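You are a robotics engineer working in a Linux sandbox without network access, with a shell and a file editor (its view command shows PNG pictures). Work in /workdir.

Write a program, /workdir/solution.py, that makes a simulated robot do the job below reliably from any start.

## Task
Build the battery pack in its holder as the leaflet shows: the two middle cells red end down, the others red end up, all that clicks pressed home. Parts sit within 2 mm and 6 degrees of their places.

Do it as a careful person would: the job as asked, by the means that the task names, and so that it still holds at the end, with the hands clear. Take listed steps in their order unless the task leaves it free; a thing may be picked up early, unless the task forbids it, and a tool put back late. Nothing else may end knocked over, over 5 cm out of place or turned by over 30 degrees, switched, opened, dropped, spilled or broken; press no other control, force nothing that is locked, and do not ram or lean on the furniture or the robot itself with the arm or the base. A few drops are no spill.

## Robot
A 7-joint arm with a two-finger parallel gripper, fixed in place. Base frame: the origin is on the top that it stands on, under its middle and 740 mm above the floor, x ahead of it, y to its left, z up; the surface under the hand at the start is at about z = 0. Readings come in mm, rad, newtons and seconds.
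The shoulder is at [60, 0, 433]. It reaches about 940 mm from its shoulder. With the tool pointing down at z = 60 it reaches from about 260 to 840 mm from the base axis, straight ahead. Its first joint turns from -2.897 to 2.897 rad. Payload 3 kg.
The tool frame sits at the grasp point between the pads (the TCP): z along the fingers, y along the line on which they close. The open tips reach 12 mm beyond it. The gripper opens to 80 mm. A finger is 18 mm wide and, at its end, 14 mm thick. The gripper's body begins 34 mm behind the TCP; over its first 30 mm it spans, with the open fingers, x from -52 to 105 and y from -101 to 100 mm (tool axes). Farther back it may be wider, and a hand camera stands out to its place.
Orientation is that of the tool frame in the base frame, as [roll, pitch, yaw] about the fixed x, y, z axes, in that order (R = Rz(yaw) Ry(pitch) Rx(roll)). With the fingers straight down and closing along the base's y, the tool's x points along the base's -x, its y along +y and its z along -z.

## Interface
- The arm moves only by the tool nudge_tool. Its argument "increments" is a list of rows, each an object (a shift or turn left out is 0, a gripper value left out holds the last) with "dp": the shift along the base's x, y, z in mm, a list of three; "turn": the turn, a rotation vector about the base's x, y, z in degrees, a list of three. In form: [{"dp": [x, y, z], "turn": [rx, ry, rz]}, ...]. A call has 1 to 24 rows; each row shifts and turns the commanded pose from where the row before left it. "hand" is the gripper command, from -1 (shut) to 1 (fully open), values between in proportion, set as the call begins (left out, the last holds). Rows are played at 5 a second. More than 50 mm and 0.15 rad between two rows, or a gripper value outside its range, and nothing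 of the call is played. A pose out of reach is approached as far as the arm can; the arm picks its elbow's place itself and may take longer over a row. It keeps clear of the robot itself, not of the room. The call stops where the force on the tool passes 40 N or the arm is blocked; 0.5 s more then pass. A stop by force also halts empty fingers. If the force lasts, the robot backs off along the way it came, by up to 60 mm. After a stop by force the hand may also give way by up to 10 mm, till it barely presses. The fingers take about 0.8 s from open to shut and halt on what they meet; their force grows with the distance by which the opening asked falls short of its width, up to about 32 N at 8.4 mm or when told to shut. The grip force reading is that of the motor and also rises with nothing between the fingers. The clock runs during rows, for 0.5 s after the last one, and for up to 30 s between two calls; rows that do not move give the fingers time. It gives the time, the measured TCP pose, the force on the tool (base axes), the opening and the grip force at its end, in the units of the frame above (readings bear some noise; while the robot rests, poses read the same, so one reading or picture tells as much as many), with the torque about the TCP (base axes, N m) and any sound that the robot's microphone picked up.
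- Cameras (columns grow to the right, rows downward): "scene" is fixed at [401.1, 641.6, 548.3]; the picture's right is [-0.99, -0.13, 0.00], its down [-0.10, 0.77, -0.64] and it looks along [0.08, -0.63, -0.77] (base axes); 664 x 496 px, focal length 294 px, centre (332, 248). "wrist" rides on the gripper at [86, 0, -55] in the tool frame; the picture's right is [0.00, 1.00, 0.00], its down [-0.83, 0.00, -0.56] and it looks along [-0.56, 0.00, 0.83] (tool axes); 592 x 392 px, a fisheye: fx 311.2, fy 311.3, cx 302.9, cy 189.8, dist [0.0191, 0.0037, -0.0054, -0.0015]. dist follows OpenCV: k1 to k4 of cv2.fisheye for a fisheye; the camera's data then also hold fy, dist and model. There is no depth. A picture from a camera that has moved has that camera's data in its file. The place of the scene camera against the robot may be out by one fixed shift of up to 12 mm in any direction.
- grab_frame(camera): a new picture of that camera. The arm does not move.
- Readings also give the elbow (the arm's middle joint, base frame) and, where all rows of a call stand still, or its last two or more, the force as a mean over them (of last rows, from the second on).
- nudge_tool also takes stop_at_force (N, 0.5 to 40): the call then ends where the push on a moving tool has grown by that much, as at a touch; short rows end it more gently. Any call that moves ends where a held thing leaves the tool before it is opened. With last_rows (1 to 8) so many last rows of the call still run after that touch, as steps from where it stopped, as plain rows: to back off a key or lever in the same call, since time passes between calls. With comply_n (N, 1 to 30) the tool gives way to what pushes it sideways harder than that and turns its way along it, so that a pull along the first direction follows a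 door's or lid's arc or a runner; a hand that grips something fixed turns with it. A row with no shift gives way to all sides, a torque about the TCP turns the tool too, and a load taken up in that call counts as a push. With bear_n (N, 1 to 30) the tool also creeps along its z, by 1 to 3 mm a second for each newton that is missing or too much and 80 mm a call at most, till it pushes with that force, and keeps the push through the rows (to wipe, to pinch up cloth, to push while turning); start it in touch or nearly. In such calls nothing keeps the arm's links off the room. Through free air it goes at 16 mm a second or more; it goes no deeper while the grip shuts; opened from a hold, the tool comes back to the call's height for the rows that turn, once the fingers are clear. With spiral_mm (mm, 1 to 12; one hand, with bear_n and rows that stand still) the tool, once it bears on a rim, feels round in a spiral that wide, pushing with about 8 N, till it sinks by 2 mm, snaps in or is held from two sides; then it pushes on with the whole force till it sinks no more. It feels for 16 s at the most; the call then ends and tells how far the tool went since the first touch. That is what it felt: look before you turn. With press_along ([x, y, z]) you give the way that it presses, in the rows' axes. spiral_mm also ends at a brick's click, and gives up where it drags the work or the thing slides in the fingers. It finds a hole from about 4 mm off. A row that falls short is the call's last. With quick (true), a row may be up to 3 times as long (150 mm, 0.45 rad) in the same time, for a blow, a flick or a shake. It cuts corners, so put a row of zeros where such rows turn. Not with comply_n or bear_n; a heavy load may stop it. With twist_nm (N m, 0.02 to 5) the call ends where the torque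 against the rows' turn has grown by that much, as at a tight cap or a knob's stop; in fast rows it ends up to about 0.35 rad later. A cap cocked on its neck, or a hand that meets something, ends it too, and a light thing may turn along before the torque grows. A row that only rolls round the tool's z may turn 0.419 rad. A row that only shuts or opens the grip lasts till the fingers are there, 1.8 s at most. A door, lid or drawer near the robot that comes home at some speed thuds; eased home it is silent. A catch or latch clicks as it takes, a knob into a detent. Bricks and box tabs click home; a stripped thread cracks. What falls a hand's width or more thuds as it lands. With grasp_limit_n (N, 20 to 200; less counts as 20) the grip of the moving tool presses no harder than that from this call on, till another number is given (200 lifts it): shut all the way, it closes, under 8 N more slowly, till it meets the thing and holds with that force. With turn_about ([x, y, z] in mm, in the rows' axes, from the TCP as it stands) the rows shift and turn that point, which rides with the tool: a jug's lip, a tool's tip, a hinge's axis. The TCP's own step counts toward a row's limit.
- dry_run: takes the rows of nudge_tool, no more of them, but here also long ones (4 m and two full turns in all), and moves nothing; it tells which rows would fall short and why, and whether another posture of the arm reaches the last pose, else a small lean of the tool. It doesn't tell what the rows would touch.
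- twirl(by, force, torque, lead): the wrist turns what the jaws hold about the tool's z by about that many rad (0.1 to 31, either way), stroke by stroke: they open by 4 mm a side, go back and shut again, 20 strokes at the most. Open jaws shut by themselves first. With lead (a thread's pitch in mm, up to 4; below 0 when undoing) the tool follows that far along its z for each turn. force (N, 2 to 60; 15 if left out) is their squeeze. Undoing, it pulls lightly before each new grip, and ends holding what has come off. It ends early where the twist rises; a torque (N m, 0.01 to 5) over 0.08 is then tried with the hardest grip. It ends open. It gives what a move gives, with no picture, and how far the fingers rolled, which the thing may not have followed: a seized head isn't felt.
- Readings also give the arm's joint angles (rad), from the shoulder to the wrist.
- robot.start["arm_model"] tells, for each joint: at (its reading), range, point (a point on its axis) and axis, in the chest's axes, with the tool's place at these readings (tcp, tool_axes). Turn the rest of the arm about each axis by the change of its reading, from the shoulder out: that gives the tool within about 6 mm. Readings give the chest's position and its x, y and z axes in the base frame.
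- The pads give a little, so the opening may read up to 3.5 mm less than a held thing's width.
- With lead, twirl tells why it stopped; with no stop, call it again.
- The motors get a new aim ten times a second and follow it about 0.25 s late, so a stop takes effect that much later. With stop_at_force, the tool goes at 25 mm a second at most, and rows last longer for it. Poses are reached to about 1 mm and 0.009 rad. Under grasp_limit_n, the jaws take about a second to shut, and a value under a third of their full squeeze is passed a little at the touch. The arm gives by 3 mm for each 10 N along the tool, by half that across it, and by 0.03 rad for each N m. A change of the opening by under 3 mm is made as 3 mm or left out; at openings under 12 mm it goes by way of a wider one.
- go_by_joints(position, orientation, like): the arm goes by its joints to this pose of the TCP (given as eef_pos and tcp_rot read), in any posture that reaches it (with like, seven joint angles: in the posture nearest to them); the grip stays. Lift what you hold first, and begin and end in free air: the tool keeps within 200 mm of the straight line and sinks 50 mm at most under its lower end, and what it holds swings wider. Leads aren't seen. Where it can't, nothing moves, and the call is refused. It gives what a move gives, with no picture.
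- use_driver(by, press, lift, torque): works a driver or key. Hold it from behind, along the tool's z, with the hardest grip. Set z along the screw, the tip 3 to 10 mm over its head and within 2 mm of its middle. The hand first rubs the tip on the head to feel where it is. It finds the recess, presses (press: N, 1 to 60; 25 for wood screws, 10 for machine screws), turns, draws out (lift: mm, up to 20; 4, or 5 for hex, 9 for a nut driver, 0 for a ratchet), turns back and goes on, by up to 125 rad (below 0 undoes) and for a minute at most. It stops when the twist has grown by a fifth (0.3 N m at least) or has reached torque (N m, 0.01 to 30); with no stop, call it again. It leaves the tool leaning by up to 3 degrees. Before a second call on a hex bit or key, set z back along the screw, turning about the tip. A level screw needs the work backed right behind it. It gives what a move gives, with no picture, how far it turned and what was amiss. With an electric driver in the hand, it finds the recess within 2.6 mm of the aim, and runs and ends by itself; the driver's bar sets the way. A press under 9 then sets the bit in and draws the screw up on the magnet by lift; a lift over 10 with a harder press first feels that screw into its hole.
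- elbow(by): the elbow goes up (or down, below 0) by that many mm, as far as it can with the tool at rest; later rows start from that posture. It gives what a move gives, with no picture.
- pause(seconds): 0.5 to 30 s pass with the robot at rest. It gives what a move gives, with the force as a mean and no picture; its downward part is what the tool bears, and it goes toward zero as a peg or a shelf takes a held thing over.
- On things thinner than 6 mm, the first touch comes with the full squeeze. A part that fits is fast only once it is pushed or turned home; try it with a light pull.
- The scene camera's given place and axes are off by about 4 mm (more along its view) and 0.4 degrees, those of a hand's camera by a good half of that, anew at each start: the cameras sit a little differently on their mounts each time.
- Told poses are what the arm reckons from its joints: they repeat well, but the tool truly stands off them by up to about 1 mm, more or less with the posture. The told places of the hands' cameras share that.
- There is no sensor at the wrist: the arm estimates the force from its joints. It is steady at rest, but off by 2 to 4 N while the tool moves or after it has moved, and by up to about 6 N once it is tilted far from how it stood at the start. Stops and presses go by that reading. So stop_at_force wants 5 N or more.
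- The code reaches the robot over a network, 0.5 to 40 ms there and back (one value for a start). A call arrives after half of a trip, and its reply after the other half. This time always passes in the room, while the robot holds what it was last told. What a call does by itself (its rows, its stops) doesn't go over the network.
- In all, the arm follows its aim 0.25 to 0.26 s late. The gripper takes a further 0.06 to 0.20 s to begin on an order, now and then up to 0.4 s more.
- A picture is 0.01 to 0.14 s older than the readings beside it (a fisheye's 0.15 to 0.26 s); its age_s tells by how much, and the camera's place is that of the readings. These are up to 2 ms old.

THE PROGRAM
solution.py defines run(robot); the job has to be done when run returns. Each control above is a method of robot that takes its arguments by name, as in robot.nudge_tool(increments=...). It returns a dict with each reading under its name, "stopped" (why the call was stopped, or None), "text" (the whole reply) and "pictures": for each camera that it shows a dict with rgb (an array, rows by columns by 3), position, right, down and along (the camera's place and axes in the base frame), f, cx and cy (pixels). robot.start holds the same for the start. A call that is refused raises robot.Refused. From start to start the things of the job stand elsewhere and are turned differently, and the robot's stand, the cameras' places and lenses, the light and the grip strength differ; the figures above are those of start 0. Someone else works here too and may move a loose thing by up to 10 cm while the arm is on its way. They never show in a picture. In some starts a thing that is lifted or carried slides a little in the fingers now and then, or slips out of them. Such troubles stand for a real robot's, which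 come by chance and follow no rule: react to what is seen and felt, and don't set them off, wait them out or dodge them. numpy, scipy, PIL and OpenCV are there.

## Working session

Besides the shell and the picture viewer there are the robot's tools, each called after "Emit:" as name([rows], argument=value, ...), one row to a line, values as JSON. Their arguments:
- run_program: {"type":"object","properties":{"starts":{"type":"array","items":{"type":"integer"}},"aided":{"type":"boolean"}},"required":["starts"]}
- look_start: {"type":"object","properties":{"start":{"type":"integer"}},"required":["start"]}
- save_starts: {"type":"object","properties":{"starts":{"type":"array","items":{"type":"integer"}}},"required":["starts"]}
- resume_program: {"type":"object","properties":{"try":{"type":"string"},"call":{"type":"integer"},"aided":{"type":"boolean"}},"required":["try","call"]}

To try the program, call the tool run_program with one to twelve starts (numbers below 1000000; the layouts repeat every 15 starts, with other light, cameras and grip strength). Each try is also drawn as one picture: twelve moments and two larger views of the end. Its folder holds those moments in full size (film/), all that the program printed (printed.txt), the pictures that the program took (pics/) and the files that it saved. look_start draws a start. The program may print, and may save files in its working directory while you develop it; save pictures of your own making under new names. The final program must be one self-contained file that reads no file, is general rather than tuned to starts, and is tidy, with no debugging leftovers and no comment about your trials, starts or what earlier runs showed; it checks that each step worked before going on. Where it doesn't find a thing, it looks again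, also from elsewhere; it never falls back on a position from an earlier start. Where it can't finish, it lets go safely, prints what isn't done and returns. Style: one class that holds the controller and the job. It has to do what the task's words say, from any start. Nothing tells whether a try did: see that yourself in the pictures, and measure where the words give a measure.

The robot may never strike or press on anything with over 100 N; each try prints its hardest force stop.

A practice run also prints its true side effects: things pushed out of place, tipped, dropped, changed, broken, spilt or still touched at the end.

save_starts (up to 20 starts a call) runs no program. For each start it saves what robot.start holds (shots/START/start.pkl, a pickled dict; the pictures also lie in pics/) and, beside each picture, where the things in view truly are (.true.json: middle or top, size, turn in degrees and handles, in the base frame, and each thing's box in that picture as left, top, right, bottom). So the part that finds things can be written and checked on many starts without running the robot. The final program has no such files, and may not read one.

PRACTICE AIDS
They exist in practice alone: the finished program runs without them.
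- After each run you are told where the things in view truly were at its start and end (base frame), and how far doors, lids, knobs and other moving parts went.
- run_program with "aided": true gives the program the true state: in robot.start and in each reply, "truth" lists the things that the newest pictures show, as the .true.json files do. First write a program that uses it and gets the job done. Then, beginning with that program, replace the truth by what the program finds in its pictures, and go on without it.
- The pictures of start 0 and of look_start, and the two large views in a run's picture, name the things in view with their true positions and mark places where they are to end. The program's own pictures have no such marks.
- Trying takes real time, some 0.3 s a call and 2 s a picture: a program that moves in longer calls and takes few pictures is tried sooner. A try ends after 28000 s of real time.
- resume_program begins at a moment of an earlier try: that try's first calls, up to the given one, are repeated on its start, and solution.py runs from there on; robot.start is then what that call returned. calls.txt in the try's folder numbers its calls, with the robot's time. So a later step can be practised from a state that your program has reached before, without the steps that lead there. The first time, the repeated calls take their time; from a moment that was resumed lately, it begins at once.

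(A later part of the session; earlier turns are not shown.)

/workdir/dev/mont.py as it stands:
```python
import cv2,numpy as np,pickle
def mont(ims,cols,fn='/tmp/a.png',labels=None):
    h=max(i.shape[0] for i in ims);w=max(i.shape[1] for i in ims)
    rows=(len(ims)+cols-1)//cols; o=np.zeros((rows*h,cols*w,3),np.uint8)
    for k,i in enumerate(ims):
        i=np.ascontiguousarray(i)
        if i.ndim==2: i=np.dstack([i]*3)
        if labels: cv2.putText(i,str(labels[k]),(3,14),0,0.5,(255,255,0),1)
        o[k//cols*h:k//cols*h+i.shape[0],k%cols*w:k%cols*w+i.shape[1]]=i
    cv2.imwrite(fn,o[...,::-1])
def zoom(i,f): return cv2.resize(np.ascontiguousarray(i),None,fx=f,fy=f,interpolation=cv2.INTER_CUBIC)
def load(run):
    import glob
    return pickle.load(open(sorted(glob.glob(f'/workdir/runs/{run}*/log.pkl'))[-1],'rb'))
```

```bash
cd /workdir && sed -n 330,786p src/60_builder.py
```

```text
            q, good = self.reach(poses)
            chunk, poses, q = chunk[good], poses[good], q[good]
            good = self.reach(poses @ pose(p=-Z * BACK))[1]
            good[good] = self.hand_room(poses[good], widths[chunk[good]], np.full(good.sum(), 4), own) > .8
            rows, poses, q = (np.repeat(a[good], 2, 0) for a in (chunk, poses, q))
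            gaps = np.resize([6., 2.5], len(rows))
            room = self.hand_room(poses, widths[rows], gaps, points)
            for back in BACK / 2, BACK:
                good = room > .7
                room[good] = np.minimum(room[good], self.hand_room(poses[good] @ pose(p=-Z * back), widths[rows[good]],
                                                                  gaps[good], points))
            limit = np.minimum(q - self.arm.low, self.arm.high - q).min(1, initial=.3) - np.maximum(abs(q[:, 4]) - 1.2, 0) / 2
            worth = merit[rows] + .25 * np.log(np.maximum(room, .01)) + gaps / 20 + limit - abs(q - self.q).sum(1) / 30
            worth[room <= .7] = -np.inf
            if judge and np.isfinite(worth).any():
                worth[np.isfinite(worth)] += judge(rows[np.isfinite(worth)])
            best = [(rows[k], gaps[k], worth[k]) for k in np.argsort(-worth) if np.isfinite(worth[k])]
            if best:
                return best
        return []

    def plan_insertion(self, thing, task, ignore=()):
        """A grasp with which the thing can go straight to its seat, if there is one."""
        G, widths, _, merit = pinches(thing.name, thing.T, self.bench)
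        seats = np.array([self.holder.T @ task.seat @ pose(turn(Z, yaw)) for yaw in task.yaws])
        tilts = np.degrees(np.arccos(np.clip(-G[:, :3, 2] @ task.seat[2, :3], -1, 1)))
        keep = (tilts < task.tilt + 1) & (G[:, :3, :3] @ SIGHT @ task.seat[2, :3] < -.5)
        if task.tilt < 45:
            keep &= norm(G[:, :2] @ [0, 0, 8, 1], axis=1) < (26 if thing.name == "board" else 4)
        if thing.name in PLATES:   # the fingertips stay above the spacer's rim, so that they are free to open
            keep &= G[:, 2, 3] > 16
        G, widths, merit, chosen = G[keep], widths[keep], (merit - tilts / 40)[keep], {}
        points = self.obstacles(seats[0, :3, 3], thing, *ignore)

        def judge(rows):
            unique, back = np.unique(rows, return_inverse=True)
            poses = (seats @ G[unique, None]).reshape(-1, 4, 4)
            poses[:, 2, 3] += task.early
            q, good = self.reach(poses)
            good[good] = self.reach(shifted(poses[good], Z * (task.entry + 25)))[1]
            room = np.zeros(len(poses))
            room[good] = self.hand_room(poses[good], widths[unique].repeat(len(seats))[good], np.full(good.sum(), 3.5), points)
            worth = np.where(room > .9, .25 * np.log(np.clip(room, .01, 3)) - abs(q[:, 6] - .5) / 20, -np.inf)
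            worth = worth.reshape(len(unique), -1)
            chosen.update(zip(unique, worth.argmax(1)))
            return worth.max(1)[back]

        for row, gap, _ in self.usable(thing, G, widths, merit, ignore, judge)[:1]:
            return SimpleNamespace(G=G[row], width=widths[row], gap=gap, place=seats[chosen[row]], square=True)

    def handlings(self, thing, upward, turning, ignore=(), ways=pinches):
        """Usable grasps, each with the way that the thing then lies when it is put down at the origin.

        They leave it lying as it does or, with turning, turn it a quarter towards upward (+1 or -1).
        The hand has no room to turn a small part all the way: that tips the last 15 degrees when it is let go."""
        G, widths, swings, merit = (np.repeat(a, 2, 0) for a in ways(thing.name, thing.T, self.bench))
        tilts = -swings % 90 - np.resize([0, 90], len(G))
        tilts -= 15 * np.sign(tilts) * (turning and thing.shape.radius < 20)
        tools = np.array([pose(tool_turn(0, tilt)) for tilt in np.arange(-90, 90, 7.5)])[np.int32(tilts / 7.5 + 12)]
        lying = tools @ inv(G)
        tools[:, :3, 3] = -(lying @ np.r_[thing.shape.middle, 1])[:, :3] * [1, 1, 0]
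        tools[:, 2, 3] = self.bench - bottom(thing.shape, lying)
        stable = (abs(lying[:, 2, :3] @ np.array([R[2] for R in RESTS[thing.name]]).T) > .95).any(1)
        drop = np.maximum(self.bench + 1.1 - bottom(hand_shape(0, 0, 4), tools), 0)
        stable |= is_round(thing.shape) | (ways is corner_pinches)
        good = stable & (abs(tilts) < 55) & (drop < (.1 if thing.name == "cell" else 6))
        gain = np.round(lying[:, 2, 2] - np.round(thing.T[2, 2])) * upward
        if thing.name == "fuse":   # it can't stand on its blades, and is best taken lying flat
            gain = np.round(abs(lying[:, 2, 0]) - np.round(abs(thing.T[2, 0]))) * upward
        rows = np.flatnonzero(good & (gain > 0 if turning else (gain == 0) & (lying[:, 2, :3] @ thing.T[2, :3] > .6)))
        merit, plans = merit - abs(tilts) / 150 - drop / 10, {}
        for row, gap, _ in self.usable(thing, G[rows], widths[rows], merit[rows], ignore):
            k = rows[row]
            plans.setdefault((tilts[k], widths[k]), SimpleNamespace(
                G=G[k], width=widths[k], gap=gap, place=tools[k] @ inv(G[k]), drop=drop[k], square=ways is pinches))
        return list(plans.values())

    def plan_shift(self, thing, task=None, keep_off=(), ignore=(), ways=pinches):
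        """A grasp and a free place to put the thing down, if possible one from which it is nearer to its step."""
        for turning in True, False:
            fallback = None
            for plan in self.handlings(thing, task.seat[2, 2] if task else 0, turning, ignore, ways)[:6]:
                for place in self.free_places(thing, plan, keep_off):
                    found = SimpleNamespace(**{**vars(plan), "place": shifted(place, Z * plan.drop)})
                    fallback = fallback or found
                    if not task or all(self.helps(thing, task, nudged(place, [0, 0, -.3, 0, 0, error], place[:3, 3]))
                                       for error in (-.12, .12)):
                        return found
            if fallback:
                return fallback

    def helps(self, thing, task, T):
        """Whether a thing that lay in this pose could go in, or be turned further for its step."""
        here, flat = thing.T, level(thing.shape, T)
        thing.T = shifted(flat, Z * (bottom(thing.shape, T) - bottom(thing.shape, flat)))
        plan = self.plan_insertion(thing, task) or self.handlings(thing, task.seat[2, 2], True)
        thing.T = here
        return bool(plan)

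    def free_places(self, thing, plan, keep_off):
        """A few poses in which a plan can leave a thing on the bench, turned in different ways."""
        spots = apply(self.holder.T, grid(np.arange(-400, 401, 16), np.arange(-160, 201, 16), [0])) * [1, 1, 0]
        spots = spots[abs(norm(spots, axis=1) - 550) < 190]
        points = self.obstacles(self.holder.T[:3, 3], thing, reach=2000)
        size = norm(apply(plan.place, thing.shape.skin)[:, :2], axis=1).max()
        free = cKDTree(points[points[:, 2] < 120, :2]).query(spots[:, :2])[0] - size
        cost = -np.minimum(free, 80) + norm(spots - thing.T[:3, 3], axis=1) / 25 + abs(norm(spots, axis=1) - 540) / 12
        to_edge = apply(inv(self.holder.T), spots)[:, 1] + EDGE
        cost += self.rng.uniform(0, 8, len(spots)) + .6 * np.maximum(190 - to_edge, 0)
        for other in keep_off:
            cost += np.maximum(170 - norm(spots - other.T[:3, 3], axis=1), 0)
        cost[free < 12], places = np.inf, []
        while len(places) < 8 and np.isfinite(cost.min()):
            spot = spots[cost.argmin()]
            cost[norm(spots - spot, axis=1) < 30] = np.inf
            yaws = np.degrees(np.arctan2(spot[1], spot[0] - 60)) + np.array([90, -90, 50, -50, 130, -130, 0, 180])
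            yaws += self.rng.uniform(-10, 10)
            poses = np.array([pose(turn(Z, yaw), spot) @ plan.place for yaw in yaws])
            tools, near, ones = poses @ plan.G, points[norm(points - spot, axis=1) < 330], np.ones(len(yaws))
            q, good = self.reach(shifted(tools, Z * 30))
            good &= self.reach(tools)[1] & (self.hand_room(shifted(tools, Z * 9), plan.width * ones, 6 * ones, near + Z * 9) > 4)
            order = np.argsort(np.arange(len(yaws)) // 2 + abs(q[:, 6] - self.q[6]) / 10)
            places += list(poses[order][good[order]])
        return places[:8]

    def in_the_way(self, thing, plan):
        """The loose things that leave the hand no room for a plan."""
        poses, both = np.array([thing.T, plan.place]) @ plan.G, np.ones(2)
        return [other for other in self.movable(thing)
                if self.hand_room(poses, plan.width * both, plan.gap * both, apply(other.T, other.shape.skin)).min() < 1]

    # ------------------------------------------------------------ handling

    def pick(self, thing, plan):
        """Takes a thing up with a planned grasp, after a last look at it."""
        self.grip(max(plan.width + 2 * plan.gap, 14))
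        self.travel(thing.T @ plan.G @ pose(p=-Z * BACK))
        view, others = self.look(), self.scenery(thing)
        T = fit(thing.shape, thing.T, [view], others, thing.T, [1.5, 1.5, .2, .1, .1, 2], (5, 3, 2))
        if quality(thing.shape, T, [backdrop(view, others)], others) < .7 * LEAST.get(thing.name, .4):
            raise RuntimeError(f"the {thing.name} is no longer where it was")
        thing.T, grasp = T, T @ plan.G
        free = (self.slide(grasp @ pose(p=-Z * 30), 80) and self.slide(grasp @ pose(p=-Z * 5), 25, stop_at_force=7)
                and self.slide(grasp, 8, stop_at_force=6))
        if not free and norm(grasp[:3, 3] - self.tcp[:3, 3]) > 2.5:
            self.back_off()
            raise RuntimeError(f"the fingers met something on the way to the {thing.name}")
        if free and apply(T, thing.shape.skin)[:, 2].max() < self.bench + 6:   # so thin that the tips must touch the bench
            self.slide(shifted(grasp, -Z * 4), 4, stop_at_force=5)
        if not self.pinch(thing, plan):
            self.grip(plan.width + 2 * plan.gap)
            self.back_off()
            raise RuntimeError(f"the fingers missed the {thing.name}")
        thing.in_hand, thing.width, thing.origin, self.held = inv(self.tcp) @ T, self.opening, T, thing
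        thing.in_hand[1, 3] = inv(plan.G)[1, 3]
        self.slide(shifted(self.aim, Z * 25), 50)

    def pinch(self, thing, plan):
        """Shuts the fingers, lightly on what is soft; tells whether they hold the thing."""
        if thing.name in SOFT:
            self.grip(plan.width - 3)
            self.call("pause", seconds=1.5)
            return self.reply["gripper_force"] > 1.5
        return self.grip(0) and max(plan.width - 4 if plan.square else .3 * plan.width, 1) < self.opening < plan.width + 2

    def back_off(self, by=40):
        self.slide(shifted(self.aim @ pose(p=-Z * 5), Z * by), 80)

    def let_go(self, gap=5):
        thing, self.held = self.held, None
        self.grip(max(self.opening + 2 * gap + 1 + 3 * (thing.name in SOFT), 14))

    def check_hold(self, view):
        """Measures how the held thing sits between the pads, as it was or slid and swung; gives how far it has moved."""
        thing, others, pads = self.held, self.scenery(self.held), self.tcp[:3, 1]
        axes, pivot = np.c_[unit(np.cross(pads, Z)), pads, Z], apply(inv(thing.in_hand), 5 * Z)
        still = fit(thing.shape, thing.T, [view], others, thing.T, [.5, 1, .1, .3, .3, .5], (4, 2), view.T[:3, :3])
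        slid = fit(thing.shape, thing.T, [view], others, thing.T, [.6, .4, 3.5, .5, 4, 1], (28, 12, 5, 2), axes, pivot)
        support = [edge_support(thing.shape, T, [view], others) for T in (still, slid)]
        T = slid if support[1] > support[0] + .08 else still
        moved = norm(np.cross(apply(T - thing.T, thing.shape.middle), pads))
        thing.T, thing.in_hand = T, inv(self.tcp) @ T
        return moved

    def put_down(self, place):
        """Sets the held thing down."""
        thing = self.held
        thing.sure &= bool(place[2, :3] @ thing.origin[2, :3] > .7)
        self.travel(shifted(place, Z * 30) @ inv(thing.in_hand))
        self.check_hold(self.look())
        goal = place @ inv(thing.in_hand)
        if self.slide(shifted(goal, Z * 15), 25, stop_at_force=7):
            self.slide(shifted(goal, -Z * 2), 6, stop_at_force=5)
        self.let_go()
        self.back_off()

    def line_up(self, task, seat):
        """Measures the held part and what it goes onto in one picture; gives the tool's pose at the seat."""
        view = self.look()
        moved = self.check_hold(view)
        twisted = task.name not in SOFT and abs(self.opening - self.held.width) > 2.5
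        if twisted or (task.name in TIGHT and moved > .8):
            raise RuntimeError(f"the {self.held.name} has moved in the fingers")
        bases = [thing for thing in self.known() if thing.name in task.bases]
        moves = [fit(base.shape, base.T, [view], self.scenery(base), base.T, [1, 1, .2, .1, .1, .5], (8, 4, 2))
                 @ inv(base.T) @ seat for base in bases]
        seen = pose(Rotation.from_matrix([T[:3, :3] for T in moves]).mean().as_matrix(), np.mean(moves, 0)[:3, 3])
        return seen @ inv(self.held.in_hand)

    def push(self, goal, force):
        """Pushes straight down in small steps, till the part clicks or the force is reached."""
        start, idle = self.tcp[:3, 3], self.force
        for _ in range(30):
            drift = self.tcp[:3, 3] - start - (self.force - idle) / STIFFNESS
            if (self.clicked or self.force[2] > force or self.tcp[2, 3] < goal[2, 3] - 3
                    or not self.slide(shifted(self.aim, -.7 * drift * [1, 1, 0] - 1.2 * Z), 10)):
                return

    def sink(self, task, goal):
        """Lowers the held part into its seat, feeling for the way where it meets a rim; tells whether it went in."""
        depth = goal[2, 3] + task.early + min(task.entry / 2, 3) + task.snaps
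        self.slide(shifted(goal, Z * (task.early or -3)), 6, stop_at_force=8)
        for feel in False, True:
            if feel:
                self.call("nudge_tool", increments=[{"dp": [0, 0, 0]}] * 3, bear_n=10, spiral_mm=3, press_along=[0, 0, -1])
                self.aim = self.tcp
            if task.name in TIGHT:
                self.push(goal, 27)
                self.slide(self.tcp, 25)
            if self.tcp[2, 3] < depth or self.clicked:
                return True
        return False

    def insert(self, task, seat):
        """Brings the held part over its seat, lines it up by sight, sets it in and lets go."""
        thing = self.held
        for _ in range(3):
            self.travel(shifted(seat, Z * (task.entry + 25)) @ inv(thing.in_hand))
            lags = [self.tcp - self.aim]
            for above, speed in (6, 25), (3, 15):
                goal = self.line_up(task, seat)
                self.slide(shifted(goal, Z * (task.entry + above)), speed, stop_at_force=7)
                lags.append(self.tcp - self.aim)
            if self.sink(task, shifted(goal, -np.mean(lags, 0)[:3, 3] * [.8, .8, 0])):
                self.let_go(3)
                self.back_off()
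                thing.T = seat
                return
            self.slide(shifted(goal, Z * (task.entry + 22)), 40)
        raise RuntimeError(f"the {thing.name} would not go in")

    def press(self, thing, task, seat):
        """Pushes a part down with the fingertips; gives how far above its seat it ends."""
        seat, hand = shifted(seat, (thing.T - seat)[:3, 3] * [1, 1, 0]), hand_shape(task.spread, task.spread)
        own, rest = apply(seat, thing.shape.skin), self.obstacles(seat[:3, 3], thing)
        spots = apply(seat, grid(np.arange(-36, 37, 2), [0], [0]))
        poses = np.array([pose(self.holder.T[:3, :3] @ tool_turn(yaw), spot) for spot in spots for yaw in (0, 180, 90, -90)])
        for P in poses:
            under = abs(apply(inv(P), own)[:, :2]) - [0, task.spread / 2]
            P[2, 3] = own[((under >= 0) & (under < [7, 11])).all(1), 2].max(initial=0) + 12.3
        q, good = self.reach(poses)
        good &= (clearance(hand, shifted(poses, Z * .8), rest) > 0) & (poses[:, 2, 3] > 13)
        if not good.any():
            raise RuntimeError(f"the fingertips can't get at the {thing.name}")
        cost = norm((poses - seat)[:, :2, 3], axis=1) + abs(q[:, 6] - self.q[6]) / 3 + 1e3 * ~good
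        goal = poses[np.argmin(cost + 2 * (abs(poses[:, :3, 1] @ seat[:3, 1]) < .5))]
        proud = max((thing.T - seat)[2, 3], 0)
        self.grip(task.spread)
        self.travel(shifted(goal, Z * (proud + 25)))
        if self.slide(shifted(goal, Z * (proud + 5)), 25, stop_at_force=7):
            self.slide(shifted(goal, -Z * 3), 6, stop_at_force=6)
        self.push(goal, 31 if task.snaps else 20)
        left = self.tcp[2, 3] - goal[2, 3]
        self.slide(shifted(goal, Z * (proud + 30)), 60)
        self.grip(50)
        return left

    # ------------------------------------------------------------ the job

    def shift(self, thing, task=None, keep_off=()):
        """Puts a thing down at a free place, or else moves one that is in its way."""
        for ways in pinches, corner_pinches:
            plan = self.plan_shift(thing, task if ways is pinches else None, keep_off, (), ways)
            if plan:
                self.pick(thing, plan)
                return self.put_down(plan.place)
            if len(keep_off) < 4 and self.make_way(
                    thing, self.plan_shift(thing, None, keep_off, self.movable(thing), ways), keep_off):
                return
        if not self.tip_out(thing):
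            raise RuntimeError(f"no way was found to take the {thing.name}")

    def movable(self, thing):
        """The loose things that this one doesn't lie on."""
        return [other for other in self.loose(thing) if not lies_on(thing, other)]

    def make_way(self, thing, plan, keep_off=()):
        """Moves a thing that is in the way of a plan; tells whether there was one."""
        blockers = self.in_the_way(thing, plan) if plan else []
        if blockers:
            blocker = max(blockers, key=lambda other: apply(other.T, other.shape.skin)[:, 2].max())
            self.locate(blocker)
            self.shift(blocker, None, [thing, *(keep_off or [self.holder])])
        return bool(blockers)

    def tip_out(self, thing):
        """Tips the foot, if a thing lies in it, till that slides out low over a free place; tells whether it did."""
        foot = self.named("foot")[0]
        if thing is foot or not foot.loose or foot.T is None or not lies_on(thing, foot):
            return False
        self.locate(foot)
        for plan in self.handlings(foot, -1, True):
            for on_edge in self.free_places(foot, plan, [self.holder]):
                tool = on_edge @ plan.G
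                tools = shifted(tool, Z * (100 - tool[2, 3])) @ np.array([pose(turn(Y, 25 * side)) for side in SIDES])
                tipped, ready = sorted(tools, key=lambda T: (T @ inv(plan.G))[2, 2])
                if self.reach(tools)[1].all() and self.room(tools, 20.).min() >= 20:
                    self.pick(foot, plan)
                    self.forget(thing)
                    thing.last = on_edge[:3, 3]
                    self.travel(ready)
                    self.slide(tipped)
                    self.call("pause", seconds=1)
                    self.put_down(foot.origin)
                    return True
        return False

    def lay_aside(self, thing):
        """Takes a part off whatever it lies on."""
        for _ in range(8):
            self.locate(thing)
            if not self.lies_high(thing):
                return
            self.shift(thing, None, [self.holder, SimpleNamespace(T=thing.T)])
        raise RuntimeError(f"the {thing.name} could not be laid aside")

    def uncover(self):
        """Takes flat parts off whatever they lie on, and looks for what they hid."""
        leaning = [thing for thing in self.things if thing.name in LEANING]
        if any(thing.T is None for thing in leaning):
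            self.survey(close=True)
        for thing in leaning:
            if thing.T is None or self.lies_high(thing):
                self.lay_aside(thing)
        for close in False, True:
            if any(thing.T is None for thing in self.things):
                self.survey(close)

    def lies_high(self, thing):
        return (bottom(thing.shape, thing.T) > 4 or (abs(thing.T[2, :3]).max() < .994 and not is_round(thing.shape))
                or any(lies_on(thing, other) for other in self.known(thing)))

    def nearest_seat(self, thing, task):
        """The one of a step's seats that a part is turned most like, and how far it is beside, above and turned from it."""
        seats = [self.holder.T @ task.seat @ pose(turn(Z, yaw)) for yaw in task.yaws]
        seat = min(seats, key=lambda seat: angle(seat, thing.T))
        off = apply(thing.T, thing.shape.middle) - apply(seat, thing.shape.middle)
        lean = np.degrees(np.arccos(min(seat[:3, 2] @ thing.T[:3, 2], 1)))
        return seat, norm(off[:2]), off[2], lean if is_round(thing.shape) else angle(seat, thing.T)

    def inspect(self, thing):
        """Measures a part that should be in its seat, from two sides."""
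        shape, others = thing.shape, self.scenery(thing)
        views = self.look_twice(apply(thing.T, shape.middle) + Z * .4 * (shape.high - shape.low)[2])
        T = fit(shape, thing.T, views, others, thing.T, [1, 1, 2, 1.5, 1.5, 1.5], (10, 5, 2))
        score = quality(shape, T, [backdrop(view, others) for view in views], others)
        if score > .8 * LEAST.get(thing.name, .4):
            thing.T = T
        else:
            self.locate(thing)

    def settle(self, thing, task):
        """Whether a part is home, after pressing it if it has to click or stands proud."""
        seat, beside, above, turned = self.nearest_seat(thing, task)
        if not self.clicked:
            if beside > 4 or turned > 7 or above > max(task.early + 2, .7 * task.entry + task.snaps):
                return False
            if task.snaps or above > 1.2:
                if self.press(thing, task, seat) > (.6 if task.snaps else 1.2) and not self.clicked:
                    self.inspect(thing)
                    return False
        thing.T, thing.loose = seat, False
        return True

    def choose(self, task):
        """The part for a step: a lost one first, else the one that is nearest to going in."""
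        def cost(thing):
            if thing.T is None:
                return -1e4
            beside = self.nearest_seat(thing, task)[1]
            return abs(norm(thing.T[:3, 3]) - 540) - 500 * thing.T[2, 2] * task.seat[2, 2] - 2000 * (beside < 80)
        return min([thing for thing in self.named(task.name) if thing.loose], key=cost)

    def do(self, task):
        """Carries out a step of the leaflet."""
        for _ in range(8):
            thing = self.choose(task)
            self.locate(thing)
            for other in self.loose(thing):
                if norm((other.T - self.holder.T)[:2, 3]) < 50 or (other.name in LEANING and lies_on(other, thing)):
                    self.lay_aside(other)
                    self.locate(thing)
            if self.settle(thing, task):
                return
            plan = self.plan_insertion(thing, task)
            if plan:
                self.pick(thing, plan)
                self.insert(task, plan.place)
                self.inspect(thing)
                if self.settle(thing, task):
                    return
            elif not self.make_way(thing, self.plan_insertion(thing, task, self.movable(thing))):
                self.shift(thing, task)
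        raise RuntimeError(f"the {task.name} is not in its place")

    def recover(self):
        """Puts back what is held and lifts the hand clear."""
        try:
            if self.held:
                self.held.sure = False
                self.put_down(self.held.origin)
        except RuntimeError:
            if self.held:
                self.let_go()
        self.slide(shifted(self.aim, Z * max(150 - self.aim[2, 3], 0)), 80)

    def persist(self, action, *arguments):
        """Tries something till it works; where it keeps failing, the bench is looked over anew."""
        for self.failures in range(12):
            try:
                if self.failures in (3, 6, 9) and self.holder.T is not None:
                    self.survey()
                return action(*arguments)
            except (RuntimeError, ValueError, self.robot.Refused) as trouble:
                failure = trouble
                self.recover()
        raise RuntimeError(failure)

    def build(self):
        """The whole job."""
        left = list(STEPS)
        try:
            for action in self.find_holder, self.survey, self.uncover:
                self.persist(action)
            while left:
                self.clicked = False
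                self.persist(self.do, left[0])
                left.pop(0)
            print("The pack is built.")
        except RuntimeError as trouble:
            self.recover()
            print(f"Stopped, as {trouble}. Not done: {', '.join(task.name for task in left)}.")
        self.slide(shifted(self.aim, Z * max(250 - self.aim[2, 3], 0)))


def run(robot):
    PackBuilder(robot).build()
```

```bash
cd /workdir && cat dev/pics.py; cat dev/make.py; cat dev/tail.py; ls runs/042_start160/pics | tail -80 | tr '\n' ' '; echo; grep -n "" runs/042_start160/calls.txt | sed -n '735,830p' | cut -c1-120
```

```text
"""pics.py RUNDIR FIRST LAST [crop]: montage of a try's own pictures -> /tmp/a.png"""
import sys,glob,os,cv2,numpy as np
sys.path.insert(0,'/workdir/dev')
from mont import mont
d,a,b=sys.argv[1],int(sys.argv[2]),int(sys.argv[3])
fs=sorted((int(os.path.basename(f).split('_')[0]),f) for f in glob.glob(d+'/pics/*_wrist.png'))
fs=[(n,f) for n,f in fs if a<=n<=b]
ims=[cv2.imread(f)[...,::-1] for n,f in fs]
if len(sys.argv)>4: ims=[i[60:360,130:470] for i in ims]
mont(ims,5 if len(sys.argv)>4 else 3,labels=[n for n,f in fs])
"""make.py [final] | [code=...] [verbose=1] [from=RUN:CALL:METHOD]"""
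import glob,sys,pickle,base64
src=''.join(open(f).read() for f in sorted(glob.glob('/workdir/src/*.py')))
if sys.argv[1:]!=['final']:
    cfg=dict(a.split('=',1) for a in sys.argv[1:])
    if 'code' in cfg and cfg['code'].endswith('.py'): cfg['code']=open(cfg['code']).read()
    if 'from' in cfg:
        r,n,m=cfg.pop('from').split(':'); cfg['call']=int(n)
        L=pickle.load(open(glob.glob(f'/workdir/runs/{r}*/log.pkl')[0],'rb')); cfg['state']=base64.b64encode(pickle.dumps(L['end']) if m=='end' else L['states'][int(n),m]).decode()
    src+='\nCFG=%r\n'%cfg+open('/workdir/dev/tail.py').read()
open('/workdir/solution.py','w').write(src); compile(src,'s','exec')


# ================= development only
import pickle, time, traceback, base64, zlib
np.set_printoptions(precision=2, suppress=True, linewidth=200)
NM={'dust cap':'cap','pack foot':'foot','lower cell spacer':'lower spacer','lithium cell':'cell','upper cell spacer':'upper spacer','protection board':'board','red fuse':'fuse','charge indicator':'indicator','pack sleeve':'sleeve','pack lid':'lid'}
import builtins,sys
LOG=open('log.txt','w',1)
def print(*a,**k):
    builtins.print(*a,file=LOG)
    if str(a[0]).startswith(('Stopped','The pack','END','  !! do')): SHORT.append(' '.join(map(str,a))[:110].replace('  !! do ',''))
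SHORT=[]; T0=time.time()
class Spy:
    def __init__(s, robot): s.r=robot; s.start=robot.start; s.Refused=robot.Refused; s.n=CFG.get('call',0); s.b=None; s.pics=[]; s.truth=[]; s.calls=[]; s.wait=0
    def __getattr__(s, name):
        def f(**k):
            t=time.time(); s.n+=1
            if s.n>CFG.get('call',0)+int(CFG.get('cap',1900)) or t-T0>int(CFG.get('secs',5400)): raise KeyboardInterrupt
            try: d=getattr(s.r,name)(**k)
            except s.Refused as e: print('     ',s.n,name,'REFUSED',e,np.array(k.get('position',0)),np.array(k.get('like',0)),'from',s.b.q); raise
            pass; s.wait+=time.time()-t
            if 'truth' in d: s.truth=d['truth']
            rec={a:b for a,b in d.items() if a not in('pictures','truth')}; s.calls.append((s.n,name,k,rec))
            if name=='grab_frame':
                P=dict(d['pictures'][k['camera']]); P['rgb']=None
                s.pics.append(dict(n=s.n,pic=P,p=s.b.tcp[:3,3],R=s.b.tcp[:3,:3],w=s.b.opening,truth=d.get('truth'),state=state(s.b)))
                return d
            extra=d['text'].split('\n'); extra=[l for l in extra if l.split(':')[0] not in d and not l.startswith(('stopped','joints')) or l.startswith('heard')]
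            if (d['stopped'] and 'changed by' not in d['stopped']) or (extra and name!='grab_frame') or s.b.verbose: print('     ',s.n,name,{a:b for a,b in k.items() if a not in('increments','position','like','orientation')},np.array(d['eef_pos']),'F',np.array(d['ft_force']),'w',d['gripper_width'],(d['stopped'] or '')[:40],' | '.join(extra))
            return d
        return f
def state(b):
    return dict(aim=b.aim,mount=b.mount,bench=b.bench,held=[i for i,t in enumerate(b.things) if t is b.held],
                things=[{k:v for k,v in vars(t).items() if k not in('shape','views')} for t in b.things],
                **{k:getattr(b,k) for k in KEEP if hasattr(b,k)})
KEEP=('gains',)
def restore(b,S):
    for t,d in zip(b.things,S['things']): vars(t).update(d)
    b.mount,b.bench=S['mount'],S['bench']; b.aim=S.get('aim',b.aim); b.held=b.things[S['held'][0]] if S['held'] else None
    for k in KEEP:
        if k in S: setattr(b,k,S[k])
def show(b,t):
    if t.T is None: return t.name+' missing'
    c=apply(t.T,t.shape.middle); s='%s c=%s up=%s yaw %.1f'%(t.name,c.round(1),t.T[2,:3].round(2),np.degrees(np.arctan2(t.T[1,0],t.T[0,0])))
    tr=[u for u in b.robot.truth if NM.get(u['name'],u['name'])==t.name]
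    if tr: u=min(tr,key=lambda u:norm(c-u['centre'])); s+=' truth d=%s yaw %s tilt %s'%((c-u['centre']).round(1),u['yaw'],u['tilt'])
    return s
def wrap(name,after=None,verbose=False):
    old=getattr(PackBuilder,name)
    def f(b,*a,**k):
        t0=time.time(); n0=b.robot.n; w0=b.robot.wait; b.states[n0,name]=pickle.dumps(state(b)); v=b.verbose; b.verbose=v or verbose
        if name=='do': print('=== do',STEPS.index(a[0]) if False else [s is a[0] for s in STEPS].index(True),a[0].name,'call',n0,'t %.0f'%b.reply['time_s'])
        try: r=old(b,*a,**k)
        except RuntimeError as e: print('  !!',name,e); raise
        except ValueError as e: print('  !!',name,'VALUE',e); traceback.print_exc(file=LOG); raise
        finally: b.verbose=v
        if after and after(b,r,*a): print('  %s@%d'%(name,n0),after(b,r,*a),'[%.0fs]'%dt if (dt:=time.time()-t0-(b.robot.wait-w0))>4 else '')
        return r
    setattr(PackBuilder,name,f)
def plan_text(b,r,t,*a):
    if not r: return None
    P=t.T@r.G; s='w %.0f gap %.0f tcp(part) %s tilt %.0f cam %+.0f'%(r.width,r.gap,r.G[:3,3].round(1),np.degrees(np.arccos(min(-P[2,2],1))),np.degrees(np.arcsin(P[2,0])))
    return s+' -> %s up %s'%(r.place[:3,3].round(),r.place[2,:3].round())
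def hand_text(T): return '%s %s'%(T[:3,3].round(1),np.degrees(rotvec(T[:3,:3])).round(1))
wrap('find_holder',lambda b,r:'%s mount %s leaflet %s'%(show(b,b.holder),hand_text(b.mount),(inv(b.holder.T)@b.leaflet.T)[:3,3].round()))
wrap('survey',lambda b,r,*a:'missing %s'%[t.name for t in b.things if t.T is None])
wrap('search',lambda b,r,t:show(b,t))
wrap('locate',lambda b,r,t:show(b,t))
wrap('plan_insertion',plan_text); wrap('plan_shift',plan_text)
wrap('pick',lambda b,r,t,p:'w %.1f off %s'%(b.opening,hand_text(t.in_hand@p.G)))
def delta(b,t,T,R):
    c=apply(t.T,t.shape.middle); return '%s %s'%((R.T@(apply(T,t.shape.middle)-c)).round(1),np.degrees(R.T@rotvec(T[:3,:3]@t.T[:3,:3].T)).round(1))
def watch(name,text):
    old=getattr(PackBuilder,name)
    def f(b,*a,**k):
        t=b.held or (a[0] if hasattr(a[0],'shape') and hasattr(a[0],'loose') else None); before=None if t is None or t.T is None else t.T.copy()
        r=old(b,*a,**k); print('    %s@%d'%(name,b.robot.n),text(b,r,t,before,*a)); return r
    setattr(PackBuilder,name,f)
def true_off(b,t,R):
    c=apply(t.T,t.shape.middle); tr=[u for u in b.robot.truth if NM.get(u['name'],u['name'])==t.name]
    return (R.T@(min(tr,key=lambda u:norm(c-u['centre']))['centre']-c)).round(1) if tr else ''
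def moved(b,t,before,R): return delta(b,SimpleNamespace(T=before,shape=t.shape),t.T,R)
watch('check_hold',lambda b,r,t,T,v:'sup %.2f %s true %s'%(edge_support(t.shape,t.T,[v],b.scenery(t)),moved(b,t,T,b.tcp[:3,:3]),true_off(b,t,b.tcp[:3,:3])))
watch('line_up',lambda b,r,t,T,task,seat:'base %s'%(b.holder.T[:3,:3].T@(r@t.in_hand-seat)[:3,3]).round(1))
watch('sink',lambda b,r,t,T,task,goal:'%s %s F %s'%(r,(b.holder.T[:3,:3].T@(b.tcp-goal)[:3,3]).round(1),b.force))
watch('push',lambda b,r,t,T,goal,force:'%s F %s clicked %s'%((b.holder.T[:3,:3].T@(b.tcp-goal)[:3,3]).round(1),b.force,b.clicked))
watch('inspect',lambda b,r,t,T,_:'%s %s'%(moved(b,t,T,b.holder.T[:3,:3]),show(b,t).partition('truth')[2]))
wrap('put_down',lambda b,r,*a:''); wrap('insert',lambda b,r,*a:'',CFG.get('verbose',False)); wrap('do')
def steps(b,first,last=99):
    for task in STEPS[first:last]: b.clicked=False; b.persist(b.do,task)
def run(robot):
    spy=Spy(robot); b=PackBuilder(spy); spy.b=b; b.verbose=False; b.states={}; t0=time.time()
    try:
        if 'state' in CFG: restore(b,pickle.loads(base64.b64decode(CFG['state'])))
        globals()['b']=b; exec(CFG.get('code','b.build()'),globals())
    except (Exception,KeyboardInterrupt): traceback.print_exc(-2,file=sys.stdout); traceback.print_exc(file=LOG)
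    b.states[spy.n,'end']=pickle.dumps(state(b))
    pickle.dump(dict(pics=spy.pics,states=b.states,calls=spy.calls,end=state(b),start={k:v for k,v in robot.start.items() if k!='pictures'}),open('log.pkl','wb'))
    print('END MB',__import__('resource').getrusage(0).ru_maxrss//1024,'calls',spy.n,'real %.0f wait %.0f sim %.0f'%(time.time()-t0,spy.wait,b.reply['time_s']))
    builtins.print(' | '.join(SHORT[-8:]))
834_wrist.json 834_wrist.png 838_wrist.json 838_wrist.png 849_wrist.json 849_wrist.png 855_wrist.json 855_wrist.png 858_wrist.json 858_wrist.png 862_wrist.json 862_wrist.png 866_wrist.json 866_wrist.png 870_wrist.json 870_wrist.png 873_wrist.json 873_wrist.png 876_wrist.json 876_wrist.png 879_wrist.json 879_wrist.png 883_wrist.json 883_wrist.png 887_wrist.json 887_wrist.png 890_wrist.json 890_wrist.png 894_wrist.json 894_wrist.png 898_wrist.json 898_wrist.png 903_wrist.json 903_wrist.png 908_wrist.json 908_wrist.png 911_wrist.json 911_wrist.png 914_wrist.json 914_wrist.png 917_wrist.json 917_wrist.png 921_wrist.json 921_wrist.png 925_wrist.json 925_wrist.png 928_wrist.json 928_wrist.png 932_wrist.json 932_wrist.png 936_wrist.json 936_wrist.png 940_wrist.json 940_wrist.png 946_wrist.json 946_wrist.png 951_wrist.json 951_wrist.png 958_wrist.json 958_wrist.png 963_wrist.json 963_wrist.png 967_wrist.json 967_wrist.png 970_wrist.json 970_wrist.png 973_wrist.json 973_wrist.png 977_wrist.json 977_wrist.png 980_wrist.json 980_wrist.png 985_wrist.json 985_wrist.png 988_wrist.json 988_wrist.png 992_wrist.json 992_wrist.png 996_wrist.json 996_wrist.png 
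735:735 1037.1 s go_by_joints
736:736 1038.1 s pause
737:737 1038.2 s grab_frame
738:738 1039.6 s nudge_tool
739:739 1043.4 s nudge_tool
740:740 1044.7 s nudge_tool
741:741 1045.8 s nudge_tool
742:742 1048.4 s go_by_joints
743:743 1049.5 s pause
744:744 1049.5 s grab_frame
745:745 1051.0 s go_by_joints
746:746 1052.7 s go_by_joints
747:747 1054.5 s go_by_joints
748:748 1055.8 s go_by_joints
749:749 1056.8 s pause
750:750 1056.9 s grab_frame
751:751 1059.2 s nudge_tool
752:752 1060.0 s go_by_joints
753:753 1062.5 s go_by_joints
754:754 1065.0 s go_by_joints
755:755 1066.0 s pause
756:756 1066.1 s grab_frame
757:757 1067.2 s nudge_tool
758:758 1069.0 s nudge_tool
759:759 1070.3 s nudge_tool
760:760 1071.9 s nudge_tool
761:761 1073.5 s nudge_tool
762:762 1074.6 s nudge_tool
763:763 1076.8 s go_by_joints
764:764 1078.2 s go_by_joints
765:765 1079.0 s nudge_tool
766:766 1081.6 s go_by_joints
767:767 1084.0 s go_by_joints
768:768 1085.1 s pause
769:769 1085.1 s grab_frame
770:770 1088.0 s go_by_joints
771:771 1090.7 s go_by_joints
772:772 1091.7 s pause
773:773 1091.7 s grab_frame
774:774 1096.3 s go_by_joints
775:775 1099.0 s go_by_joints
776:776 1100.0 s pause
777:777 1100.0 s grab_frame
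778:778 1103.3 s go_by_joints
779:779 1104.3 s pause
780:780 1104.4 s grab_frame
781:781 1110.5 s nudge_tool
782:782 1112.4 s go_by_joints
783:783 1113.4 s pause
784:784 1113.4 s grab_frame
785:785 1114.5 s nudge_tool
786:786 1116.1 s nudge_tool
787:787 1117.4 s nudge_tool
788:788 1118.9 s nudge_tool
789:789 1120.5 s nudge_tool
790:790 1122.0 s nudge_tool
791:791 1123.2 s nudge_tool
792:792 1124.9 s nudge_tool
793:793 1126.3 s go_by_joints
794:794 1127.3 s pause
795:795 1127.4 s grab_frame
796:796 1129.2 s go_by_joints
797:797 1131.2 s go_by_joints
798:798 1133.1 s go_by_joints
799:799 1135.1 s go_by_joints
800:800 1136.1 s pause
801:801 1136.2 s grab_frame
802:802 1139.0 s go_by_joints
803:803 1140.0 s pause
804:804 1140.1 s grab_frame
805:805 1141.2 s go_by_joints
806:806 1145.0 s go_by_joints
807:807 1146.0 s pause
808:808 1146.0 s grab_frame
809:809 1148.5 s go_by_joints
810:810 1149.5 s pause
811:811 1149.6 s grab_frame
812:812 1152.5 s go_by_joints
813:813 1155.3 s go_by_joints
814:814 1156.3 s pause
815:815 1156.4 s grab_frame
816:816 1157.7 s go_by_joints
817:817 1158.8 s pause
818:818 1158.8 s grab_frame
819:819 1160.7 s go_by_joints
820:820 1161.7 s pause
821:821 1161.7 s grab_frame
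822:822 1163.4 s go_by_joints
823:823 1164.5 s pause
824:824 1164.5 s grab_frame
825:825 1165.5 s go_by_joints
826:826 1166.7 s go_by_joints
827:827 1167.8 s pause
828:828 1167.8 s grab_frame
829:829 1169.5 s go_by_joints
830:830 1171.1 s go_by_joints
```

```bash
cd /workdir && cat src/20_models.py
```

```text
def lies_on(thing, other):
    """Whether a thing touches another or lies just over it."""
    return clearance(thing.shape, [thing.T, shifted(thing.T, -Z * 8)], apply(other.T, other.shape.skin)).min() < 3


# ---------------------------------------------------------------- the things

def block(colour, w, h, r, z0, z1, x=0, y=0):
    return colour, x, y, w, h, r, z0 - .01 * (not colour), z1 + .01 * (not colour)


def disc(colour, d, z0, z1, x=0, y=0):
    return block(colour, d, d, d / 2, z0, z1, x, y)


def bus_plate(width):
    return [block("copper", width, 43.4, 1.5, 0, 1), disc("gold", 7.8, 1, 15.7)]


SIDES, PITCH = (-1, 1), 21.8
BORES = [(x, y) for x in (0, -PITCH, PITCH) for y in (-12.35, 12.35)]
POSTS = (-10.8, PITCH)
SHAPES = {name: make_shape(slabs) for name, slabs in {
    "holder": [block("white", 124.2, 88.2, 4, 0, 10), block("yellow", 32, 8.2, 0, 2, 10.2, y=-40.2)]
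    + [block("white", 6, 69, 0, 10, 17, x=40.6 * s) for s in SIDES]
    + [block("white", 20, 6, 0, 10, 17, 27.5 * s, 31.7 * t) for s in SIDES for t in SIDES]
    + [disc("white", 8.7, 10, 11.4, 53.2 * s, 34.1 * t) for s in SIDES for t in SIDES],
    "rack": [block("wood", 152.6, 100.5, 5, 0, 16)]
    + [disc(None, 19.4, 4, 16, x, 26 * s) for x in (-48, 0, 48) for s in SIDES],
    "tray": [block("wood", 196, 72, 5, 0, 8), block("wood", 9, 23, 3, 8, 16, x=84)]
    + [block("wood", 5, 60, 0, 8, 16, x=x) for x in (-82.5, -36.5, 4, 50)],
    "plinth": [block("black", 300, 348, 0, 72, 104, 0, 42), disc("white", 160, 0, 330, 60)],
    "leaflet": [block("white", 420, 3, 0, 0, 297), block("white", 420, 100, 0, 60, 220, y=50)],
    "bin": [block("blue", 210, 250, 0, 0, 100, -550, 370)],
    "foot": [block("slate", 74.2, 56.1, 2.5, 0, 11), block(None, 69, 50.8, .5, 6, 11)]
    + [disc("gold", 11.1, 6, 6.2, *b) for b in BORES],
    "lower spacer": [block("black", 68, 50, 2, 0, 20)] + [disc(None, 19, 0, 20, *b) for b in BORES],
    "cell": [disc("blue", 18.35, 0, 52.2), disc("red", 18.35, 52.2, 64.9), disc("white", 8.1, 64.9, 65.1),
             disc("white", 15, -.1, 0)],
    "upper spacer": [block("white", 68, 50, 2, 0, 14), block(None, 42.2, 45.4, .3, 11, 14, x=-10.9),
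                     block(None, 20.4, 45.4, .3, 11, 14, x=21.8)]
    + [disc(None, 12.1, 9, 11, *b) for b in BORES] + [disc(None, 19, 0, 9, *b) for b in BORES],
    "wide bus plate": bus_plate(40.5),
    "narrow bus plate": bus_plate(18.6),
    "insulating plate": [block("yellow", 66, 48, 2, 0, 3)] + [disc(None, 9, 0, 3, x) for x in POSTS],
    "board": [block("pcb", 62, 44, 1.5, 0, 1.6)] + [disc(None, 8.8, 0, 1.6, x) for x in POSTS]
    + [s for x in POSTS for s in (disc("gold", 13.2, 1.6, 1.8, x), disc(None, 8.8, 1.6, 1.8, x))]
    + [block("chip", 6.9, 5.9, 0, 1.6, 3.3, x, 16 * s) for x in (-12.5, -3.5, 18.7, 26.7) for s in SIDES]
    + [block("chip", 4.2, 16, .3, 1.6, 7, x=5.6), block("chip", 7.8, 21.6, 3, 1.6, 9.6, x=-24.4),
       block(None, 2.6, 16.5, .3, 1.6, 9.6, x=-24.4)],
    "fuse": [block("red", 4.8, 19, .5, 6.3, 18.1)] + [block("white", .8, 5.5, 0, 0, 6.3, y=4.8 * s) for s in SIDES],
    "indicator": [block("blue", 11.8, 22.7, 3, 0, 14)]
    + [block("lamp", 3, 3, 0, 14, 14.2, y=4.83 * k) for k in (-1.5, -.5, .5, 1.5)],
    "sleeve": [block("slate", 74, 56, 2, 0, 73), block(None, 70, 52, .5, 0, 73),
               block("white", 54.6, .2, 0, 25.7, 50.2, y=-28.1)],
    "lid": [block("teal", 74.2, 56.2, 5, 4, 25), disc("white", 8.8, 25, 30), disc(None, 5.2, 25, 30),
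            block("teal", 69, 51, 3, 0, 4)],
    "cap": [disc("black", 15.8, 0, 10.7), disc(None, 10.4, 0, 8)],
}.items()}
FILLED_SLEEVE = make_shape([block("slate", 74, 56, 2, 0, 73)])   # its dark inside passes for a black part

# What the fingers may pinch, where that isn't the part's first slab.
HANDLES = {
    "cell": [disc("blue", 18.35, 0, 65)],
    "wide bus plate": bus_plate(0)[1:],
    "narrow bus plate": bus_plate(0)[1:],
    "board": [block("chip", 4.2, 16, .3, 1.6, 7, x=5.6), block("chip", 7.8, 21.6, 3, 1.6, 9.6, x=-24.4)],
}
# The rib, print and hollow that tell these parts from themselves turned half round an axis:
# the way that the mark faces, that axis, and rows of points across the mark.
MARKS = {name: SimpleNamespace(faces=faces, axis=axis, rows=rows) for name, faces, axis, rows in [
    ("upper spacer", Z, Z, grid(np.arange(6, 16, .5), range(-5, 6), [13]).reshape(20, -1, 3)),
    ("sleeve", -Y, Y, grid(np.r_[-23:-17:.5, 17:23:.5], [-28.2], range(29, 36)).reshape(24, -1, 3)),
    ("cap", -Z, X, np.arange(2, 6, .5)[:, None, None] * FACETS[:24]),
]}
FURNITURE = ["plinth", "holder", "leaflet", "bin", "rack", "tray"]
SEARCH_ORDER = FURNITURE + ["insulating plate", "lid", *["cell"] * 6, "sleeve", "upper spacer", "foot", "lower spacer",
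                            "wide bus plate", "narrow bus plate", "indicator", "fuse", "board", "cap"]
LEANING = ("fuse", "board")
ONE_SIDED = ("foot", "upper spacer", "indicator", "lid")   # standing on edge, these hide from above which way they face
SOFT = ("cap",)
TIGHT = ("fuse",)   # doesn't slide into its seat but has to be pushed from the rim on
# The quality at which a match is believed, where not 0.4.
LEAST = {"board": .28, "foot": .33, "fuse": .34, "lower spacer": .35}
UPRIGHT, INVERTED = np.eye(3), turn(X, 180)
ON_SIDES = [turn(X, -90), turn(X, 90), turn(Y, -90), turn(Y, 90)]
# How the parts can lie on the bench, the usual way first.
RESTS = {
    "cell": [UPRIGHT, ON_SIDES[0], INVERTED], "cap": [UPRIGHT, ON_SIDES[0], INVERTED],
    "fuse": ON_SIDES[2:] + [INVERTED, ON_SIDES[0]],
    "sleeve": ON_SIDES + [UPRIGHT, INVERTED],
    "lower spacer": [UPRIGHT] + ON_SIDES[::2],
    **{name: [UPRIGHT, INVERTED] + ON_SIDES for name in ONE_SIDED},
    **{name: [UPRIGHT, INVERTED] for name in ("wide bus plate", "narrow bus plate", "board")},
    **{name: [UPRIGHT] for name in ("insulating plate", "holder", "rack", "tray")},
}


def step(name, bases, place, entry, flipped=False, yaws=(0, 180), early=0, tilt=8, snaps=False, spread=0):
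    """A step of the leaflet. The part goes to a place in the holder's frame, onto the bases, which it first
    meets entry mm higher up. The fingers let go early mm higher up and may lean by tilt degrees.
    They press it home opened by spread mm."""
    return SimpleNamespace(name=name, bases=bases, entry=entry, early=early, tilt=tilt, yaws=yaws, snaps=snaps,
                           spread=spread, seat=pose(INVERTED if flipped else UPRIGHT, place))


ANY_YAW, PLATES = range(0, 360, 30), ["wide bus plate", "narrow bus plate"]
STEPS = [
    step("foot", ["holder"], (0, 0, 10), 7),
    step("lower spacer", ["foot"], (0, 0, 16), 5),
    *[step("cell", ["lower spacer"], (x, y, 16 if x else 81), 20, not x, ANY_YAW, 13, 0) for x, y in BORES],
    step("upper spacer", ["cell"], (0, 0, 71.8), 9, yaws=[0]),
    *[step(name, ["upper spacer"], (x, 0, 83), 3) for name, x in zip(PLATES, POSTS)],
    step("insulating plate", PLATES, (0, 0, 86), 13, yaws=[0], early=3, tilt=31),
    step("board", ["insulating plate"], (0, 0, 89), 10, yaws=[0]),
    step("fuse", ["board"], (-24.4, 0, 92.6), 6.3, tilt=61, snaps=True),
    step("indicator", ["board"], (5.6, 0, 90.8), 5.4, snaps=True),
    step("sleeve", ["upper spacer"], (0, 0, 21), 68, yaws=[0], snaps=True, spread=42),
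    step("lid", ["sleeve"], (0, 0, 91.2), 4, snaps=True, spread=20),
    step("cap", ["lid"], (0, 0, 116.7), 4.5, yaws=ANY_YAW, snaps=True),
]


@cache
def hand_shape(inner, outer, pad=0):
    """The gripper in the tool's frame, its fingers anywhere between two openings and its body padded."""
    body = [(62, 202, 25, -34, 0), (32, 36, 0, -46, -36), (42, 46, 0, -48.5, 73), (30, 46, 0, -58, 90)]
    finger = [(18, 14, -8, 12.3, 0), (21, 17, -22, -8, 2), (22, 26, -34, -22, 0)]
    return make_shape([block("white", w + 2 * pad, h + 2 * pad, r, -110, z + pad, x) for w, h, r, z, x in body]
                      + [disc("white", 115, -260, -110)]
                      + [block("black", w, h + (outer - inner) / 2, 0, z0, z1, y=s * ((outer + inner) / 4 + h / 2 + y))
                         for w, h, z0, z1, y in finger for s in SIDES])
```

```bash
cd /workdir && timeout 60 python dev/pics.py runs/042_start160 720 822
```

```text
(no output)
```

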